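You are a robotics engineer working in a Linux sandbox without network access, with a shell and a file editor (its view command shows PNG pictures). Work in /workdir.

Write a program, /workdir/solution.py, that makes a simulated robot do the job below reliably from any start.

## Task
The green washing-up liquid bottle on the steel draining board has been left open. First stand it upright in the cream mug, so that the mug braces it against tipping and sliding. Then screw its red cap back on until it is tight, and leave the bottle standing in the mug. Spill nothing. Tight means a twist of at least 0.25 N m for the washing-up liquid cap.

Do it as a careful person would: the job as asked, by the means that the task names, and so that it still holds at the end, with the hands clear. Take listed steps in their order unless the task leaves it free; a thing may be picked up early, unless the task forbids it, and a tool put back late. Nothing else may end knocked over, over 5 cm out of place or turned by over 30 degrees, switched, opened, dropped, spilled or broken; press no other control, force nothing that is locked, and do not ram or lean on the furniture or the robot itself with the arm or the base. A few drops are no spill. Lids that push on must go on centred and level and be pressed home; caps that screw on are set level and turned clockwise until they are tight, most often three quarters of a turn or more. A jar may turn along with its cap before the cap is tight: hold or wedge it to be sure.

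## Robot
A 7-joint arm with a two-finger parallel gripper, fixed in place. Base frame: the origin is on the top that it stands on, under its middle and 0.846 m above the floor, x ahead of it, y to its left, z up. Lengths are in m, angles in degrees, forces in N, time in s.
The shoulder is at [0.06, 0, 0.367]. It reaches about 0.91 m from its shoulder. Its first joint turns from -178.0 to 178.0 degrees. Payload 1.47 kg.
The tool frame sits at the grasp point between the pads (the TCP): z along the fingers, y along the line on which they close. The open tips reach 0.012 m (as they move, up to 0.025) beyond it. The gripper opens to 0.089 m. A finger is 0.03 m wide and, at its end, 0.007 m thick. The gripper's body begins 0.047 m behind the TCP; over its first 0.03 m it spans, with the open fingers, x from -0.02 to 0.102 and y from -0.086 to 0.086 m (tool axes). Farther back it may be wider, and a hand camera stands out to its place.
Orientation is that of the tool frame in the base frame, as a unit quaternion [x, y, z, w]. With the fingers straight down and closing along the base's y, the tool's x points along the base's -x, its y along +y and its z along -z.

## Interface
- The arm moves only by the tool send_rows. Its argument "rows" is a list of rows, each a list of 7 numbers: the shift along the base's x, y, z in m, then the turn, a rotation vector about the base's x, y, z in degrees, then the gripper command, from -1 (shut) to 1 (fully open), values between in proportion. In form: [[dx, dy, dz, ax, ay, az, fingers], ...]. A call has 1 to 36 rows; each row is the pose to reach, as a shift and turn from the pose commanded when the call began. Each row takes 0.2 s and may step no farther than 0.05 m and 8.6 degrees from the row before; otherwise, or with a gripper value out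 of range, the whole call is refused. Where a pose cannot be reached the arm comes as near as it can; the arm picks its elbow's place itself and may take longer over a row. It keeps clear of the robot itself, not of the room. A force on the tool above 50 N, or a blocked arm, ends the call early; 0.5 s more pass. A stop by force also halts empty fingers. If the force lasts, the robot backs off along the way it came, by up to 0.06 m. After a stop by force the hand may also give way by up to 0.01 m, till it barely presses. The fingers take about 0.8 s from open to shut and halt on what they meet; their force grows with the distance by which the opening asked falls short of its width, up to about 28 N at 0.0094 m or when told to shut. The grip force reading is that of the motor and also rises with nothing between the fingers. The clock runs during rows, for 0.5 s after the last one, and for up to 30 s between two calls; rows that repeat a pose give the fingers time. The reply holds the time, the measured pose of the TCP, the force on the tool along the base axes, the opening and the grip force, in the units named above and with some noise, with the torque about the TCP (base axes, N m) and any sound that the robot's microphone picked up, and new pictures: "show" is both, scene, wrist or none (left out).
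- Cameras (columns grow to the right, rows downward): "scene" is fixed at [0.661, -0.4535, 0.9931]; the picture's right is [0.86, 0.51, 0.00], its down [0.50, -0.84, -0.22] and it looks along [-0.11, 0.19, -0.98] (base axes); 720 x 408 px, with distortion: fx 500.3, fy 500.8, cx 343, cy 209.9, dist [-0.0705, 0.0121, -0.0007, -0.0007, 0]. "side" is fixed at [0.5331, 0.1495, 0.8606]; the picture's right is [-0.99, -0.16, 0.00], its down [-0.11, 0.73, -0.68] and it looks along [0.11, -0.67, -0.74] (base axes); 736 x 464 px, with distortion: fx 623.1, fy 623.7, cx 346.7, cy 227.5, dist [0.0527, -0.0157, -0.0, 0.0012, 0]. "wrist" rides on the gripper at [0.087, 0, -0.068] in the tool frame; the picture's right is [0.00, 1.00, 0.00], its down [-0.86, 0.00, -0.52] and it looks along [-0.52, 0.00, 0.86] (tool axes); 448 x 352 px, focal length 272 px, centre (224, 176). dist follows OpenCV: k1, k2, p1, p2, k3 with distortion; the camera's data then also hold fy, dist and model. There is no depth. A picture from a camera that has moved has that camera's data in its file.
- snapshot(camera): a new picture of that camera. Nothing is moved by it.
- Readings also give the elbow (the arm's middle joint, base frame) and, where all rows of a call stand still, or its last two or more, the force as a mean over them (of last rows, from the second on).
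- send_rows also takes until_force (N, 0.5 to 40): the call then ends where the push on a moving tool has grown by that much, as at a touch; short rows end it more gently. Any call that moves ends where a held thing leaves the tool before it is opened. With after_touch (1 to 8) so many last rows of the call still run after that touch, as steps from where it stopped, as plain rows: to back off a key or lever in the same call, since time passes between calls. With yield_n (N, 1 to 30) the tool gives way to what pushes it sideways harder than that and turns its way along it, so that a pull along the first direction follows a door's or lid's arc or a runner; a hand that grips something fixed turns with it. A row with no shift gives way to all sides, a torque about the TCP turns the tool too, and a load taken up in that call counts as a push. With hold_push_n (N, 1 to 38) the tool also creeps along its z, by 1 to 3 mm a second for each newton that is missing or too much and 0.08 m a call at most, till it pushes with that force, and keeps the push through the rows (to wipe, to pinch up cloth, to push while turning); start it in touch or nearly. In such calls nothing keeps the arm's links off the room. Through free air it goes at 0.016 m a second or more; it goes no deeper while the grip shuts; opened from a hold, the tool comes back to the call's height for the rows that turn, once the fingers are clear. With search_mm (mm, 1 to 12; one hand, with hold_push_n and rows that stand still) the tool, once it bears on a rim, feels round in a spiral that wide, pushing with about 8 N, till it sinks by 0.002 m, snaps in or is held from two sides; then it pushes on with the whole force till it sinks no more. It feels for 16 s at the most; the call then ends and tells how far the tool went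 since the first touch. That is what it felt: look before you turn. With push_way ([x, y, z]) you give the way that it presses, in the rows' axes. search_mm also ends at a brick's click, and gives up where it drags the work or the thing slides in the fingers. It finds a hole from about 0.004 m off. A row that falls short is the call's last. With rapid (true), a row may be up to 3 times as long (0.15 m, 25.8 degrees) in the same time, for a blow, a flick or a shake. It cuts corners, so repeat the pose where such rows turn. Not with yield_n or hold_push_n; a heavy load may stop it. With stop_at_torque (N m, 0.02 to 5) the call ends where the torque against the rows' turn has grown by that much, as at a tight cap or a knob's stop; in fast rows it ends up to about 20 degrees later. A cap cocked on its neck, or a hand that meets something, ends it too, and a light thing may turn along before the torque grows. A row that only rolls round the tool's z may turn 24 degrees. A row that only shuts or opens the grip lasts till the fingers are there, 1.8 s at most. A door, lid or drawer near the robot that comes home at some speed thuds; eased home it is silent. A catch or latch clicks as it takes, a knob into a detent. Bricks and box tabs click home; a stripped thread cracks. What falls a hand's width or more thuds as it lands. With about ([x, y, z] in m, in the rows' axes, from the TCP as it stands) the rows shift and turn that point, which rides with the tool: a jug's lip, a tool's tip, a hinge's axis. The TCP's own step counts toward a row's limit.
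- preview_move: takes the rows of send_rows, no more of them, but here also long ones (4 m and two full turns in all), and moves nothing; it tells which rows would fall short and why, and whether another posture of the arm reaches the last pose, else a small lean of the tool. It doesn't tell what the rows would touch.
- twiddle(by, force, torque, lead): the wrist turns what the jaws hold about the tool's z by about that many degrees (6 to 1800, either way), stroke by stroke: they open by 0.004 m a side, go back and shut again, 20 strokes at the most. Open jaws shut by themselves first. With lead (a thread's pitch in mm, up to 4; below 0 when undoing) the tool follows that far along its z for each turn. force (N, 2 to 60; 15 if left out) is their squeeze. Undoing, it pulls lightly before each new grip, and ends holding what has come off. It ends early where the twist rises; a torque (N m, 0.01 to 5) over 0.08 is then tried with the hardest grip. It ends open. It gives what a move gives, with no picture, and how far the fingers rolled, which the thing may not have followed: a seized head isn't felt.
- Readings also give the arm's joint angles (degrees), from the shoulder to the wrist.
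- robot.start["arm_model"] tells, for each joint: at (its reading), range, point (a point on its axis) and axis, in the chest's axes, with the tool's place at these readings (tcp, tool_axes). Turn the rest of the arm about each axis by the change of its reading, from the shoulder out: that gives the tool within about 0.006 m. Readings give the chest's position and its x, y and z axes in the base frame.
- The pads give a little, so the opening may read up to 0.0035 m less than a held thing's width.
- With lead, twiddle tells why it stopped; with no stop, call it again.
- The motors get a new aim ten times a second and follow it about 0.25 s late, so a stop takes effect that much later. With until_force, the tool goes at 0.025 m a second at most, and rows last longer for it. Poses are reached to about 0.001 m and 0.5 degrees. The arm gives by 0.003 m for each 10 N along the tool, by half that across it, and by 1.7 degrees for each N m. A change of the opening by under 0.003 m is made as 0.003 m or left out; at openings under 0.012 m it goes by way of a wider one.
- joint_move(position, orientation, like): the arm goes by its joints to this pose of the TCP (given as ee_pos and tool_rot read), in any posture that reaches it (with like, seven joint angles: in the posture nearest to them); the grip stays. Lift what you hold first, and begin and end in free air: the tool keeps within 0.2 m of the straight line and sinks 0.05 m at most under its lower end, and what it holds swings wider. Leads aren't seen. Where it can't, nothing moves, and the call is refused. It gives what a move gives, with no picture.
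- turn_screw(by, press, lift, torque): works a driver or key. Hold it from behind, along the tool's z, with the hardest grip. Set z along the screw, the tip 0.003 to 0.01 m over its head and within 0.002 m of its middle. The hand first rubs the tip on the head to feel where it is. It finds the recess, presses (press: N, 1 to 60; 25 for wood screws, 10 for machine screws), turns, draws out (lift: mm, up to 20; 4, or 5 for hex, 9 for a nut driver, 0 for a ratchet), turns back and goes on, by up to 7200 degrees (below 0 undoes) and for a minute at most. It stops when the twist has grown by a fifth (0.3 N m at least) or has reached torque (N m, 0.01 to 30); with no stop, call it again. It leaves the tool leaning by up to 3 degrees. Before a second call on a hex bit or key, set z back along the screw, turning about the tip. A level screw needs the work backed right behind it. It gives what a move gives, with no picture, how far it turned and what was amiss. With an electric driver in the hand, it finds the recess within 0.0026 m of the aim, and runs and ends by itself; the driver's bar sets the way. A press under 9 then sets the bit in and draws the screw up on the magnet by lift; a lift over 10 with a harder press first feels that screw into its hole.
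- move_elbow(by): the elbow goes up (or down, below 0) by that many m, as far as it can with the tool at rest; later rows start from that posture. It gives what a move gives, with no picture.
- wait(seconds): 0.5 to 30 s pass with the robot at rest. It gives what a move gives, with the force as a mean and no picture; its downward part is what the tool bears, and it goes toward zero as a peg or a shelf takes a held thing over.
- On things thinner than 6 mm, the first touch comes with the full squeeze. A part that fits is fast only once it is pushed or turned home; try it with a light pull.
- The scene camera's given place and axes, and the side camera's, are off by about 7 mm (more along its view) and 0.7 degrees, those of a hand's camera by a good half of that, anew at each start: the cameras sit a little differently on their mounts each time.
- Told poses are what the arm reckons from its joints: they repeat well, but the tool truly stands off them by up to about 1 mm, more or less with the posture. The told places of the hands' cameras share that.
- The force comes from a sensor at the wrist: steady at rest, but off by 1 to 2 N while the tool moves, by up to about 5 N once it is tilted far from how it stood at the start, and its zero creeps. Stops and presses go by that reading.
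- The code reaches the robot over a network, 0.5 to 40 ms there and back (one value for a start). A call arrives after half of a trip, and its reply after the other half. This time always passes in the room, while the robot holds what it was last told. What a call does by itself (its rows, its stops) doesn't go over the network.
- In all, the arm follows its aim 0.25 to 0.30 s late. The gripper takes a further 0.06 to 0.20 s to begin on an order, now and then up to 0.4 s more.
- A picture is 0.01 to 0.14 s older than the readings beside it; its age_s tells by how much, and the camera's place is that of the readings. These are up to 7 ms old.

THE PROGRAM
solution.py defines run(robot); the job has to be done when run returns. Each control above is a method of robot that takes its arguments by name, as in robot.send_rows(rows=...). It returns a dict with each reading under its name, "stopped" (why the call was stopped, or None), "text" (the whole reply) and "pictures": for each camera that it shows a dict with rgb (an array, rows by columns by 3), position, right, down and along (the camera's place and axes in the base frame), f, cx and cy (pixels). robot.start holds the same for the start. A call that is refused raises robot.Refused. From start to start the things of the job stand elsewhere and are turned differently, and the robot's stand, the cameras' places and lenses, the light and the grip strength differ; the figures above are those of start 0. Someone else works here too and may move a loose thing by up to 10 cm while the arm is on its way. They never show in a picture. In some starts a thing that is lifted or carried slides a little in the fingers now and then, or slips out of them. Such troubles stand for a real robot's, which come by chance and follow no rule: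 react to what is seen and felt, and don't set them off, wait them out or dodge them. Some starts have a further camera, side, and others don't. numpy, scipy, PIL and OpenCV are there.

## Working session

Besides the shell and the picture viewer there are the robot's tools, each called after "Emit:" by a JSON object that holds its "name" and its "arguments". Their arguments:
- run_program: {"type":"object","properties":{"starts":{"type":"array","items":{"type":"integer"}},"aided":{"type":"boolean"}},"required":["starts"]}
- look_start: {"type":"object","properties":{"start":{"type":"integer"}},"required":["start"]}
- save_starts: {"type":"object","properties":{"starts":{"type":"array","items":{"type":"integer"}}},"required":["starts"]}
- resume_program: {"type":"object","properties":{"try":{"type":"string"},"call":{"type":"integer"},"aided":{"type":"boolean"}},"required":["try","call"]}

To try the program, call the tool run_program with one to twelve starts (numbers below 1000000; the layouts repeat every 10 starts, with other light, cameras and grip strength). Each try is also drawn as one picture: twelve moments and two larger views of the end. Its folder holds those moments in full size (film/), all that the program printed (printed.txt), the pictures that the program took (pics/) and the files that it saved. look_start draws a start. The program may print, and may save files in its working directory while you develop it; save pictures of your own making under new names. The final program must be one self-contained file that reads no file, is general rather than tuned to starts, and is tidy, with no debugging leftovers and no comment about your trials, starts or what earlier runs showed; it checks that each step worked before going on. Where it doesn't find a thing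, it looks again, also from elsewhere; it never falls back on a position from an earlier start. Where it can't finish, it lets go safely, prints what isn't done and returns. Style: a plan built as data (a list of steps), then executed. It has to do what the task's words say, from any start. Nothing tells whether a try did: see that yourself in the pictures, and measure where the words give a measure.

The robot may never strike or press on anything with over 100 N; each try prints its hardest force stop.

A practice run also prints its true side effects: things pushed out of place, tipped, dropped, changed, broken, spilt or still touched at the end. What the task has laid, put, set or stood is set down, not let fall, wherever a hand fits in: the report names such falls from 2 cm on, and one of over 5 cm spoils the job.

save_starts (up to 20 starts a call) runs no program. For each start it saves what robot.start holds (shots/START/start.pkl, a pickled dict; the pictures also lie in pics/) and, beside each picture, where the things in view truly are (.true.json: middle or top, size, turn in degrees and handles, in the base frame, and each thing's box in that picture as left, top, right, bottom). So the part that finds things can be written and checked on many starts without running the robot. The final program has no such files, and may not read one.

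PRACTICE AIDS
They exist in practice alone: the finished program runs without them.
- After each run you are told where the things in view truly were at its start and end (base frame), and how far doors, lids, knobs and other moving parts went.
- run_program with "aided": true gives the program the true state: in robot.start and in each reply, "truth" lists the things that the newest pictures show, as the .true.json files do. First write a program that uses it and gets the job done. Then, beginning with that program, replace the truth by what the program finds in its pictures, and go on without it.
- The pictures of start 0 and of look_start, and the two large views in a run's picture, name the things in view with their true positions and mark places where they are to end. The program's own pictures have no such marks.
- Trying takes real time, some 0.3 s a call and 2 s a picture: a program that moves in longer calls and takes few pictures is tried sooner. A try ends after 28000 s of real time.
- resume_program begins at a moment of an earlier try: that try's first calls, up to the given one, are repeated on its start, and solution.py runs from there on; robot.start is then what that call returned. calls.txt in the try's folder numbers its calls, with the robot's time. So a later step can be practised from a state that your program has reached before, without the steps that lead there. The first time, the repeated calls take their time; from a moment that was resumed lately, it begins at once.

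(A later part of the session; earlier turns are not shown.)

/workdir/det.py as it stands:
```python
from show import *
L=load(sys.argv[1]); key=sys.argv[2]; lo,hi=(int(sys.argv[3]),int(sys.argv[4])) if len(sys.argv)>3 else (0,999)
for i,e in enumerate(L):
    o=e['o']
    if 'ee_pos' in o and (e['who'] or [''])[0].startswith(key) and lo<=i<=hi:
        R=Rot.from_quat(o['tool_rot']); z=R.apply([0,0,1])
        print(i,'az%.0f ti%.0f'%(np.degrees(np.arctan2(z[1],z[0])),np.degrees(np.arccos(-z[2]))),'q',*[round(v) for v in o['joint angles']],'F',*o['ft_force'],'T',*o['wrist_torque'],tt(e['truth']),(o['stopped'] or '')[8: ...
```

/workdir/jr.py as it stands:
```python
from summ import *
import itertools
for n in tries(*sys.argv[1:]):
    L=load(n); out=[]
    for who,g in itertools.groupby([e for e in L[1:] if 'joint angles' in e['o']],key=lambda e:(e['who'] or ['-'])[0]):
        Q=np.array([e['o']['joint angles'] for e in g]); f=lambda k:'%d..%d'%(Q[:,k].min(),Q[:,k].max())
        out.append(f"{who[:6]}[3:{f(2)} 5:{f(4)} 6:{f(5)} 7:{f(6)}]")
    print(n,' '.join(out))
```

Emit:
{"name": "run_program", "arguments": {"starts": [20,21,22,23,24,25,26,27,28,29], "aided": true}}

```text
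start 20: the program ran to its end; ended at 197 s after 104 calls; force stops 0; side effects: none; picture: runs/033_start20/film.png
truly, at the start (base frame, m): washing-up liquid bottle middle [0.733, -0.46, 0.143], turned -173.0 degrees; china mug top [0.7, -0.247, 0.059], turned -152.0 degrees
truly, at the end (base frame, m): washing-up liquid bottle middle [0.696, -0.26, 0.15], turned -27.0 degrees; washing-up liquid cap middle [0.696, -0.26, 0.237], turned 102.0 degrees; mug middle [0.684, -0.257, 0.099], turned -160.0 degrees
burst 0.135 stopped in row 5: the torque grew by the
The bottle stands in the mug with its cap tight.

start 21: the program ran to its end; ended at 191 s after 97 calls; force stops 0; side effects: none; picture: runs/033_start21/film.png
truly, at the start (base frame, m): washing-up liquid bottle middle [0.757, -0.431, 0.143], turned -177.0 degrees; china mug top [0.706, -0.178, 0.059], turned 69.0 degrees
truly, at the end (base frame, m): washing-up liquid bottle middle [0.705, -0.185, 0.15], turned 3.0 degrees; washing-up liquid cap middle [0.705, -0.185, 0.237], turned 136.0 degrees; mug middle [0.712, -0.162, 0.099], turned 69.0 degrees
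burst 0.114 stopped in row 5: the torque grew by the
The bottle stands in the mug with its cap tight.

start 22: the program ran to its end; ended at 190 s after 95 calls; force stops 0; side effects: none; picture: runs/033_start22/film.png
truly, at the start (base frame, m): washing-up liquid bottle middle [0.614, -0.235, 0.143], turned 144.0 degrees; china mug top [0.792, -0.206, 0.059], turned -179.0 degrees
truly, at the end (base frame, m): washing-up liquid bottle middle [0.789, -0.22, 0.15], turned -20.0 degrees; washing-up liquid cap middle [0.789, -0.22, 0.237], turned 109.0 degrees; mug middle [0.775, -0.208, 0.099], turned 169.0 degrees
truly, parts that move: cold tap spout turns from 0 (shut) to 60 (open) degrees: 0 at the start, 0 to 0 on the way, 0 at the end; cold tap lever turns from 0 (shut) to 60 (open) degrees: -0 at the start, -0 to -0 on the way, -0 at the end
burst 0.103 stopped in row 7: the torque grew by the
The bottle stands in the mug with its cap tight.

start 23: the program ran to its end; ended at 255 s after 141 calls; force stops 0; side effects: china mug was pushed out of place; picture: runs/033_start23/film.png
truly, at the start (base frame, m): washing-up liquid bottle middle [0.811, -0.323, 0.143], turned 90.0 degrees; china mug top [0.638, -0.242, 0.059], turned 166.0 degrees; mug middle [0.62, -0.237, 0.099], turned 166.0 degrees
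truly, at the end (base frame, m): washing-up liquid bottle middle [0.631, -0.266, 0.15], turned -40.0 degrees; china mug top [0.638, -0.259, 0.059], turned 125.0 degrees; washing-up liquid cap middle [0.631, -0.266, 0.237], turned 81.0 degrees; mug middle [0.628, -0.244, 0.099], turned 125.0 degrees
truly, parts that move: cold tap spout turns from 0 (shut) to 60 (open) degrees: 0 at the start, 0 to 0 on the way, 0 at the end; cold tap lever turns from 0 (shut) to 60 (open) degrees: -0 at the start, -0 to -0 on the way, -0 at the end
burst -0.022 
Could not tighten the cap: the wrist did not feel the full twist
burst 0.115 
Could not tighten the cap: the wrist did not feel the full twist
Not done: tighten the cap; leave the bottle upright and take the hand away

start 24: the program ran to its end; ended at 204 s after 105 calls; force stops 0; side effects: none; picture: runs/033_start24/film.png
truly, at the start (base frame, m): washing-up liquid bottle middle [0.742, -0.437, 0.143], turned 58.0 degrees; china mug top [0.754, -0.209, 0.059], turned 145.0 degrees
truly, at the end (base frame, m): washing-up liquid bottle middle [0.752, -0.215, 0.15], turned -8.0 degrees; washing-up liquid cap middle [0.752, -0.215, 0.237], turned 109.0 degrees; mug middle [0.74, -0.199, 0.099], turned 144.0 degrees
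truly, parts that move: cold tap spout turns from 0 (shut) to 60 (open) degrees: 0 at the start, 0 to 0 on the way, 0 at the end
burst 0.115 stopped in row 5: the torque grew by the
The bottle stands in the mug with its cap tight.

start 25: the program ran to its end; ended at 191 s after 100 calls; force stops 0; side effects: none; picture: runs/033_start25/film.png
truly, at the start (base frame, m): washing-up liquid bottle middle [0.66, -0.39, 0.143], turned 26.0 degrees; china mug top [0.824, -0.17, 0.059], turned -44.0 degrees
truly, at the end (base frame, m): washing-up liquid bottle middle [0.823, -0.179, 0.15], turned 180.0 degrees; washing-up liquid cap middle [0.823, -0.179, 0.237], turned 131.0 degrees; mug middle [0.837, -0.183, 0.099], turned -45.0 degrees
truly, parts that move: cold tap lever turns from 0 (shut) to 60 (open) degrees: -0 at the start, -0 to -0 on the way, -0 at the end
burst 0.109 stopped in row 4: the torque grew by the
The bottle stands in the mug with its cap tight.

start 26: the program ran to its end; ended at 256 s after 134 calls; force stops 0; side effects: none; picture: runs/033_start26/film.png
truly, at the start (base frame, m): washing-up liquid bottle middle [0.795, -0.409, 0.143], turned 156.0 degrees; china mug top [0.634, -0.247, 0.059], turned -67.0 degrees
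truly, at the end (base frame, m): washing-up liquid bottle middle [0.632, -0.253, 0.15], turned 2.0 degrees; washing-up liquid cap middle [0.632, -0.253, 0.237], turned 113.0 degrees; mug middle [0.641, -0.263, 0.099], turned -67.0 degrees
truly, parts that move: cold tap spout turns from 0 (shut) to 60 (open) degrees: 0 at the start, 0 to 0 on the way, 0 at the end; cold tap lever turns from 0 (shut) to 60 (open) degrees: -0 at the start, -0 to -0 on the way, -0 at the end
Could not pick up the bottle: stopped in row 5: the held thing left the tool; the commanded pose is now the measured one
Could not pick up the bottle: stopped in row 5: the held thing left the tool; the commanded pose is now the measured one
Could not pick up the bottle: stopped in row 6: the held thing left the tool; the commanded pose is now the measured one
Could not stand the bottle in the mug: the bottle did not reach the mug's floor
Could not let go as planned: stopped in row 5: the held thing left the tool; the commanded pose is now the measured one
Could not pick up the bottle: the bottle is not between the fingers
burst 0.096 stopped in row 5: the torque grew by the
The bottle stands in the mug with its cap tight.

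start 27: the program ran to its end; ended at 210 s after 110 calls; force stops 0; side effects: none; picture: runs/033_start27/film.png
truly, at the start (base frame, m): washing-up liquid bottle middle [0.648, -0.507, 0.143], turned 50.0 degrees; china mug top [0.648, -0.274, 0.059], turned 74.0 degrees
truly, at the end (base frame, m): washing-up liquid bottle middle [0.645, -0.281, 0.15], turned 168.0 degrees; china mug top [0.648, -0.275, 0.059], turned 73.0 degrees; washing-up liquid cap middle [0.645, -0.281, 0.237], turned 79.0 degrees; mug middle [0.653, -0.258, 0.099], turned 73.0 degrees
Could not pick up the bottle: stopped in row 6: the held thing left the tool; the commanded pose is now the measured one
burst 0.151 stopped in row 5: the torque grew by the
The bottle stands in the mug with its cap tight.

start 28: the program ran to its end; ended at 184 s after 94 calls; force stops 0; side effects: none; picture: runs/033_start28/film.png
truly, at the start (base frame, m): washing-up liquid bottle middle [0.641, -0.24, 0.143], turned 11.0 degrees; china mug top [0.718, -0.18, 0.059], turned 31.0 degrees
truly, at the end (base frame, m): washing-up liquid bottle middle [0.717, -0.189, 0.15], turned 179.0 degrees; washing-up liquid cap middle [0.717, -0.189, 0.237], turned 132.0 degrees; mug middle [0.733, -0.171, 0.099], turned 31.0 degrees
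burst 0.107 stopped in row 5: the torque grew by the
The bottle stands in the mug with its cap tight.

start 29: the program ran to its end; ended at 201 s after 101 calls; force stops 0; side effects: none; picture: runs/033_start29/film.png
truly, at the start (base frame, m): washing-up liquid bottle middle [0.707, -0.379, 0.143], turned -109.0 degrees; china mug top [0.674, -0.209, 0.059], turned 108.0 degrees
truly, at the end (base frame, m): washing-up liquid bottle middle [0.672, -0.219, 0.15], turned 165.0 degrees; washing-up liquid cap middle [0.672, -0.219, 0.237], turned 105.0 degrees; mug middle [0.669, -0.192, 0.099], turned 106.0 degrees
burst 0.113 stopped in row 5: the torque grew by the
The bottle stands in the mug with its cap tight.
```

```bash
cd /workdir && python3 summ.py 33; python3 jr.py 33 | cut -c1-700 | sed -n '2p;4p;8p'; python3 det.py 33.23 tight | cut -c1-190
```

```text
33.20 calls 105 turned 245.0 266.0 mugturn -8.0 btilt 0 off [-5, -9] 6:OOR; 20:B slid [0, 1, -4] t1; 43:OOR; 54:OOR; 75:OOR; 86:OOR; 89:OOR; 99:tighten C moved [17, 9, 0] t2; 101:OOR; 103:OOR
33.21 calls 98 turned 247.0 263.0 mugturn 0.0 btilt 0 off [-1, -7] 13:OOR; 20:OOR; 57:OOR; 68:OOR; 81:OOR
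33.22 calls 96 turned 245.0 265.0 mugturn -12.0 btilt 0 off [-4, -8] 5:OOR; 7:OOR; 37:OOR; 68:OOR; 81:OOR
33.23 calls 142 turned 247.0 270.0 mugturn -41.0 btilt 0 off [-6, -7] 13:OOR; 43:OOR; 54:OOR; 65:OOR; 76:OOR; 87:OOR; 108:OOR
33.24 calls 106 turned 247.0 262.0 mugturn -1.0 btilt 0 off [-3, -6] 6:OOR; 14:OOR; 54:OOR; 65:OOR; 76:OOR; 89:OOR
33.25 calls 101 turned 250.0 257.0 mugturn -1.0 btilt 0 off [-1, -9] 6:OOR; 14:OOR; 15:B slid [1, 0, -5] t1; 37:OOR; 48:OOR; 59:OOR; 70:OOR; 81:OOR; 84:OOR
33.26 calls 135 turned 246.0 263.0 mugturn 0.0 btilt 0 off [-2, -6] 11:B DROPPED from z0.168 to [770, -385, 143] t1; 18:B DROPPED from z0.143 to [771, -385, 143] t0; 24:B DROPPED from z0.143 to [770, -384, 143] t0; 30:B slid [0, 1, -15] t0; 35:B slid [-1, -5, -2] t3; 36:B DROPPED from z0.151 to [627, -256, 151] t2; 38:OOR; 84:OOR; 95:OOR; 106:OOR; 117:OOR
33.27 calls 111 turned 246.0 262.0 mugturn -1.0 btilt 0 off [-3, -6] 17:B DROPPED from z0.143 to [648, -501, 143] t0; 38:OOR; 49:OOR; 60:OOR; 71:OOR; 82:OOR; 95:OOR; 109:OOR
33.28 calls 95 turned 248.0 260.0 mugturn 0.0 btilt 0 off [-1, -9] 35:OOR; 46:OOR; 57:OOR; 68:OOR; 81:OOR
33.29 calls 102 turned 247.0 266.0 mugturn -2.0 btilt 0 off [-2, -10] 13:OOR; 53:OOR; 64:OOR; 75:OOR; 86:OOR; 99:OOR
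33.21 calibr[3:-8..88 5:-29..52 6:24..91 7:-82..150] turn_b[3:11..11 5:-12..-12 6:35..35 7:6..6] pick_b[3:41..45 5:-4..-1 6:23..34 7:-50..-49] place_[3:-6..45 5:-39..17 6:-9..34 7:-55..36] pick_c[3:0..29 5:-28..-11 6:-4..22 7:8..24] set_ca[3:48..56 5:-11..-6 6:34..36 7:-47..-42] screw_[3:-44..49 5:-29..25 6:17..41 7:-66..67] line_u[3:-23..20 5:-10..12 6:18..29 7:-41..39] tighte[3:-2..34 5:6..19 6:15..34 7:-147..-98] withdr[3:-8..-1 5:-20..6 6:19..39 7:-56..0]
33.23 calibr[3:-3..85 5:-38..57 6:22..94 7:-89..148] turn_b[3:1..37 5:-34..-7 6:28..42 7:-20..55] pick_b[3:-14..-11 5:-20..-18 6:13..17 7:36..39] place_[3:-19..10 5:-17..20 6:-14..25 7:-18..33] pick_c[3:-23..0 5:11..26 6:-4..21 7:-23..-9] set_ca[3:-2..0 5:36..38 6:36..40 7:-77..-73] screw_[3:-62..4 5:-30..42 6:14..40 7:-78..69] line_u[3:-28..17 5:-15..24 6:16..28 7:-52..45] tighte[3:-51..15 5:-5..33 6:14..44 7:-158..-19] line_u[3:-37..8 5:-19..28 6:14..46 7:-53..35] tighte[3:-46..26 5:-2..25 6:14..32 7:-153..-40]
33.27 calibr[3:-6..86 5:-32..55 6:23..92 7:-85..149] turn_b[3:-7..32 5:-14..-6 6:29..50 7:-45..37] pick_b[3:0..0 5:-10..-9 6:30..35 7:17..18] let_go[3:0..0 5:-9..-9 6:36..36 7:16..16] turn_b[3:6..6 5:-7..-7 6:29..29 7:4..4] pick_b[3:-1..0 5:-9..-9 6:29..34 7:17..18] place_[3:0..10 5:-10..0 6:15..42 7:0..16] pick_c[3:6..27 5:-2..18 6:14..37 7:-70..1] set_ca[3:28..32 5:15..21 6:32..37 7:-66..-59] screw_[3:-32..32 5:-31..16 6:15..40 7:-61..68] line_u[3:-16..30 5:-20..8 6:17..28 7:-38..46] tighte[3:-12..38 5:3..19 6:14..32 7:-148..-82] withdr[3:-25..-14 5:0..15 6:18..23 7:-11..0]
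89 az13 ti30 q -40 17 14 110 29 33 -152 F -0.5 -1.0 0.8 T 0.11 -0.01 0.06 B 636,-243,150 12 | M 637,-242,59 166 | C 636,-243,237 156  
90 az13 ti30 q -41 18 14 111 30 31 -154 F -0.2 -1.4 0.6 T 0.17 0.01 0.09 B 636,-243,150 12 | M 637,-242,59 166 | C 636,-243,237 156  
91 az13 ti30 q -41 19 14 112 30 30 -154 F -0.5 -1.3 1.4 T 0.15 -0.01 0.09 B 636,-243,150 12 | M 637,-242,59 166 | C 636,-243,237 156 in row 10: the force on the tool 
92 az12 ti30 q -41 19 15 112 30 29 -155 F -0.6 -0.5 10.4 T 0.19 -0.03 0.09 B 636,-243,150 12 | M 637,-242,59 166 | C 636,-243,237 156  
93 az12 ti31 q -42 17 16 115 32 28 -158 F 0.4 -0.6 17.5 T 0.27 -0.13 0.08 B 630,-244,151 12 t4 | M 637,-242,59 166 | C 625,-246,238 156 t4  
94 az12 ti31 q -43 18 16 114 33 28 -158 F 1.0 -0.6 27.4 T 0.33 -0.24 0.1 B 631,-244,151 12 t3 | M 637,-242,59 166 | C 626,-245,238 156 t3  
95 az12 ti30 q -42 18 15 114 32 29 -157 F 0.7 -0.1 28.7 T 0.3 -0.25 0.06 B 630,-245,151 12 t4 | M 637,-242,59 166 | C 625,-246,238 156 t4  
96 az-9 ti30 q -30 15 6 120 22 17 -125 F 1.2 -0.9 26.0 T 0.11 -0.25 0.08 B 630,-251,151 -10 t3 | M 637,-242,59 166 | C 625,-250,238 134 t3  
97 az-13 ti30 q -26 15 2 121 19 15 -118 F 1.7 -0.4 28.5 T 0.05 -0.29 0.14 B 630,-251,151 -12 t3 | M 637,-242,59 166 | C 625,-250,238 131 t3  
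98 az-16 ti30 q -23 15 -1 121 15 15 -111 F 1.2 -0.3 28.5 T 0.07 -0.3 0.16 B 630,-252,151 -12 t4 | M 637,-242,59 166 | C 624,-251,238 127 t4  
99 az-21 ti30 q -18 15 -6 121 11 14 -102 F 1.6 -0.1 28.2 T 0.11 -0.3 0.17 B 630,-252,151 -13 t3 | M 637,-242,59 166 | C 625,-252,238 125 t3  
100 az-25 ti30 q -14 15 -10 122 6 14 -93 F 1.8 0.2 28.3 T 0.18 -0.39 0.14 B 630,-252,151 -13 t3 | M 637,-242,59 166 | C 625,-253,238 125 t3  
101 az-28 ti30 q -10 15 -14 121 3 14 -86 F 2.0 1.1 29.2 T 0.13 -0.37 0.13 B 630,-252,151 -13 t3 | M 637,-242,59 166 | C 626,-253,238 124 t3  
102 az-33 ti30 q -5 16 -19 121 -1 15 -78 F 2.0 1.0 28.6 T 0.15 -0.42 0.15 B 631,-253,151 -14 t3 | M 637,-242,59 166 | C 627,-254,238 124 t3  
103 az-37 ti30 q -1 16 -23 121 -5 15 -70 F 2.4 1.2 29.3 T 0.1 -0.46 0.1 B 630,-254,151 -14 t3 | M 637,-242,59 166 | C 626,-256,238 124 t3  
104 az-81 ti29 q 27 33 -51 105 -2 40 -19 F 2.8 0.7 32.5 T -0.5 -0.28 0.13 B 628,-261,151 -42 t3 | M 639,-253,59 141 | C 624,-261,238 83 t3  
105 az-81 ti29 q 27 32 -51 105 -3 40 -19 F 0.8 1.1 0.5 T -0.23 0.03 -0.06 B 628,-260,151 -42 t3 | M 639,-253,59 141 | C 623,-259,238 84 t3  
106 az-81 ti29 q 25 34 -49 102 -2 41 -20 F 0.2 1.0 0.8 T -0.18 0.05 -0.05 B 632,-263,151 -42 t2 | M 639,-253,59 141 | C 632,-266,238 84 t2  
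107 az-81 ti29 q 25 31 -50 100 -3 44 -20 F 0.2 0.9 -0.8 T -0.18 0.02 -0.04 B 633,-260,150 -42 | M 639,-253,59 141 | C 633,-259,237 84  
128 az13 ti30 q -50 19 24 109 22 33 -149 F -0.8 -1.4 0.5 T 0.16 -0.07 0.09 B 639,-252,150 12 | M 639,-253,59 141 | C 639,-252,237 137  
129 az13 ti30 q -50 21 24 110 23 30 -150 F -0.7 -1.3 0.6 T 0.14 -0.04 0.08 B 639,-252,150 12 | M 639,-253,59 141 | C 639,-252,237 137  
130 az13 ti30 q -50 22 24 110 23 29 -150 F -0.8 -1.2 1.2 T 0.15 -0.06 0.08 B 639,-253,150 12 | M 639,-253,59 141 | C 639,-253,237 137 in row 10: the force on the tool 
131 az12 ti30 q -51 21 25 111 23 28 -151 F -1.9 -1.2 11.7 T 0.19 -0.08 0.1 B 639,-252,150 12 | M 639,-253,59 141 | C 639,-252,237 137  
132 az12 ti31 q -52 20 26 113 25 27 -153 F 0.2 -0.5 16.4 T 0.23 -0.17 0.07 B 634,-254,151 12 t3 | M 639,-253,59 141 | C 629,-255,238 137 t3  
133 az12 ti31 q -53 20 26 113 26 28 -154 F 0.8 -0.4 27.6 T 0.31 -0.28 0.08 B 634,-254,151 12 t3 | M 639,-253,59 141 | C 629,-256,238 137 t4  
134 az12 ti30 q -52 20 25 113 24 28 -152 F 0.8 -0.5 28.8 T 0.26 -0.29 0.08 B 634,-254,151 12 t3 | M 639,-253,59 141 | C 629,-255,238 137 t3  
135 az-9 ti30 q -39 17 14 118 16 17 -122 F 1.4 -0.9 25.4 T 0.11 -0.26 0.08 B 634,-260,151 -10 t3 | M 639,-253,59 141 | C 629,-259,238 116 t3  
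136 az-13 ti30 q -35 16 10 119 13 16 -115 F 1.5 -0.8 27.9 T 0.07 -0.29 0.16 B 633,-261,151 -13 t3 | M 639,-253,59 141 | C 629,-260,238 112 t3  
137 az-17 ti30 q -32 16 7 120 10 14 -108 F 1.5 -1.1 29.1 T 0.05 -0.27 0.2 B 633,-262,151 -14 t3 | M 639,-253,59 141 | C 628,-261,238 111 t3  
138 az-61 ti29 q 22 26 -47 112 -2 28 -40 F 1.2 -1.8 32.4 T -0.51 0.1 0.07 B 629,-264,151 -40 t2 | M 638,-259,59 125 | C 627,-262,238 81 t2  
139 az-61 ti29 q 23 26 -47 112 -2 28 -40 F 0.4 0.0 1.6 T -0.11 0.04 -0.04 B 629,-263,151 -40 t3 | M 638,-259,59 125 | C 627,-260,238 81 t3  
140 az-61 ti29 q 20 28 -45 109 -1 29 -41 F -0.4 0.3 2.9 T -0.13 0.05 -0.05 B 635,-265,151 -40 t2 | M 638,-259,59 125 | C 638,-264,238 81 t2  
141 az-61 ti29 q 21 25 -46 108 -2 32 -41 F 0.4 0.2 -0.6 T -0.07 0.04 -0.05 B 632,-266,150 -40 | M 638,-259,59 125 | C 632,-265,237 81  
```

```bash
cd /workdir && python3 show.py 33.26 5 62 | cut -c1-150
```

```text
5 17 calibrat 623,-205,265 F0.1 w88.8 * B 795,-409,143 156 | M 634,-247,59 -67 | C 594,-368,60 135  
6 19 turn_bot 754,-375,265 F1.1 w88.8 * B 795,-409,143 156 | M 634,-247,59 -67 | C 594,-368,60 135  
7 21 pick_bot 781,-404,250 F2.0 w46.4  B 795,-409,143 156 | M 634,-247,59 -67 | C 594,-368,60 135  
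8 23 pick_bot 794,-409,215 F1.9 w46.4 * B 795,-409,143 156 | M 634,-247,59 -67 | C 594,-368,60 135  
9 24 pick_bot 794,-409,215 F2.0 w15.6  B 795,-410,143 156 | M 634,-247,59 -67 | C 594,-368,60 135  
10 26 pick_bot 794,-409,240 F1.1 w15.6  B 795,-410,168 156 | M 634,-247,59 -67 | C 594,-368,60 135  
11 28 pick_bot 750,-365,239 F2.1 w0.0  B 770,-385,143 157 t1 | M 634,-247,59 -67 | C 594,-368,60 135 5: the held thing left the tool; th 
12 29 let_go 749,-364,265 F2.0 w0.0  B 771,-385,143 157 | M 634,-247,59 -67 | C 594,-368,60 135  
13 31 turn_bot 750,-380,265 F1.3 w88.8 * B 772,-385,143 157 | M 634,-247,59 -67 | C 594,-368,60 135  
14 32 turn_bot 734,-364,265 F1.1 w88.8 * B 772,-385,143 157 | M 634,-247,59 -67 | C 594,-368,60 135  
15 34 pick_bot 770,-384,250 F1.5 w46.0  B 772,-385,143 157 | M 634,-247,59 -67 | C 594,-368,60 135  
16 35 pick_bot 770,-384,215 F1.5 w46.0 * B 772,-385,143 157 | M 634,-247,59 -67 | C 594,-368,60 135  
17 37 pick_bot 770,-384,215 F1.7 w15.2  B 772,-385,143 157 | M 634,-247,59 -67 | C 594,-368,60 135  
18 38 pick_bot 770,-384,240 F1.5 w0.0  B 771,-385,143 157 | M 634,-247,59 -67 | C 594,-368,60 135 5: the held thing left the tool; th 
19 39 let_go 770,-384,266 F1.3 w0.0  B 771,-385,143 157 | M 634,-247,59 -67 | C 594,-368,60 135  
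20 41 turn_bot 733,-365,265 F1.0 w88.8 * B 771,-385,143 157 | M 634,-247,59 -67 | C 594,-368,60 135  
21 42 pick_bot 770,-385,250 F1.3 w46.0  B 771,-385,143 157 | M 634,-247,59 -67 | C 594,-368,60 135  
22 44 pick_bot 770,-384,215 F1.4 w46.0 * B 771,-385,143 157 | M 634,-247,59 -67 | C 594,-368,60 135  
23 46 pick_bot 770,-384,215 F1.5 w15.2  B 771,-385,143 157 | M 634,-247,59 -67 | C 594,-368,60 135  
24 47 pick_bot 770,-384,241 F1.4 w0.0  B 770,-384,143 157 | M 634,-247,59 -67 | C 594,-368,60 135 6: the held thing left the tool; th 
25 48 let_go 770,-384,265 F1.4 w0.0  B 770,-384,143 157 | M 634,-247,59 -67 | C 594,-368,60 135  
26 50 turn_bot 733,-364,265 F1.2 w88.8 * B 770,-384,143 157 | M 634,-247,59 -67 | C 594,-368,60 135  
27 52 pick_bot 769,-384,250 F1.5 w46.4  B 770,-384,143 157 | M 634,-247,59 -67 | C 594,-368,60 135  
28 53 pick_bot 769,-384,215 F1.6 w46.4 * B 770,-384,143 157 | M 634,-247,59 -67 | C 594,-368,60 135  
29 55 pick_bot 769,-384,215 F1.5 w15.2  B 770,-385,143 157 | M 634,-247,59 -67 | C 594,-368,60 135  
30 57 pick_bot 769,-384,240 F0.5 w14.8  B 770,-384,153 158 | M 634,-247,59 -67 | C 594,-368,60 135  
31 58 pick_bot 750,-365,239 F0.5 w14.8  B 751,-365,152 158 | M 634,-247,59 -67 | C 594,-368,60 135  
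32 59 place_bo 750,-364,335 F0.3 w14.8  B 750,-364,248 158 | M 634,-247,59 -67 | C 594,-368,60 135  
33 63 place_bo 548,-207,335 F0.6 w14.8 * B 549,-207,248 158 | M 634,-247,59 -67 | C 594,-368,60 135  
34 65 place_bo 634,-246,335 F0.5 w14.8  B 635,-246,248 158 | M 634,-247,59 -67 | C 594,-368,60 135  
35 70 place_bo 634,-246,240 F1.9 w13.3  B 634,-251,151 157 t3 | M 634,-247,59 -67 | C 594,-368,60 135 22: the force on the tool changed b 
36 71 let_go 634,-245,335 F1.5 w0.0  B 627,-256,151 151 t2 | M 634,-247,59 -67 | C 594,-368,60 135 5: the held thing left the tool; th 
37 73 turn_bot 687,-340,334 F1.5 w0.0 * B 631,-254,150 151 t1 | M 634,-247,59 -67 | C 594,-368,60 135  
38 74 turn_bot 687,-340,335 F1.5 w0.0  B 629,-255,150 151 | M 634,-247,59 -67 | C 594,-368,60 135  OOR
39 80 turn_bot 567,26,335 F1.6 w0.0 * B 629,-255,150 151 | M 634,-247,59 -67  
41 83 turn_bot 554,-222,335 F1.4 w0.0 * B 629,-255,150 151 | C 594,-368,60 135  
42 85 pick_bot 630,-255,250 F1.0 w45.6  B 629,-255,150 151 | C 594,-368,60 135  
43 86 pick_bot 629,-255,215 F1.0 w45.6 * B 629,-255,150 151 | C 594,-368,60 135  
44 88 let_go 629,-255,265 F0.9 w45.6  B 629,-255,150 151 | C 594,-368,60 135  
45 90 turn_bot 592,-238,265 F1.2 w88.8 * B 629,-255,150 151 | C 594,-368,60 135  
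46 91 pick_bot 628,-255,250 F1.0 w46.4  B 629,-255,150 151 | C 594,-368,60 135  
47 93 pick_bot 628,-254,215 F1.0 w46.4 * B 629,-255,150 151 | C 594,-368,60 135  
48 95 pick_bot 628,-254,215 F1.1 w18.9  B 629,-255,150 151 | C 594,-368,60 135  
49 96 pick_bot 627,-254,240 F0.1 w18.9  B 629,-255,175 151 | C 594,-368,60 135  
50 97 pick_bot 628,-254,240 F0.1 w18.9  B 629,-256,175 151 | C 594,-368,60 135  
51 99 place_bo 628,-254,335 F0.1 w18.9  B 629,-255,270 151 | C 594,-368,60 135  
52 101 place_bo 550,-210,335 F0.1 w18.5 * B 551,-211,270 158 | M 634,-247,59 -67 | C 594,-368,60 135  
53 102 place_bo 633,-246,334 F0.3 w18.5  B 635,-247,270 159 | M 634,-247,59 -67 | C 594,-368,60 135  
54 108 place_bo 633,-246,215 F1.6 w18.5  B 635,-247,150 159 | M 634,-247,59 -67 | C 594,-368,60 135 25: the force on the tool changed b 
55 110 place_bo 632,-246,215 F1.3 w46.0  B 635,-247,150 159 | M 634,-247,59 -67 | C 594,-368,60 135  
56 111 place_bo 632,-246,265 F1.1 w46.0  B 635,-247,150 159 | M 634,-247,59 -67 | C 594,-368,60 135  
57 112 place_bo 594,-230,265 F1.1 w88.8 * B 635,-247,150 159 | C 594,-368,60 135  
58 115 pick_cap 572,-350,265 F1.0 w88.8 * B 635,-247,150 159 | M 634,-247,59 -67 | C 594,-368,60 135  
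59 116 pick_cap 592,-366,265 F1.1 w46.0  B 635,-247,150 159 | M 634,-247,59 -67 | C 594,-368,60 135  
60 118 pick_cap 592,-367,87 F1.3 w46.0 * B 635,-247,150 159 | C 594,-368,60 135  
61 120 pick_cap 590,-367,55 F1.2 w46.0  B 635,-247,150 159 | C 594,-368,60 135  
62 122 pick_cap 590,-367,55 F1.2 w29.3  B 635,-247,150 159 | C 594,-368,60 135  
```

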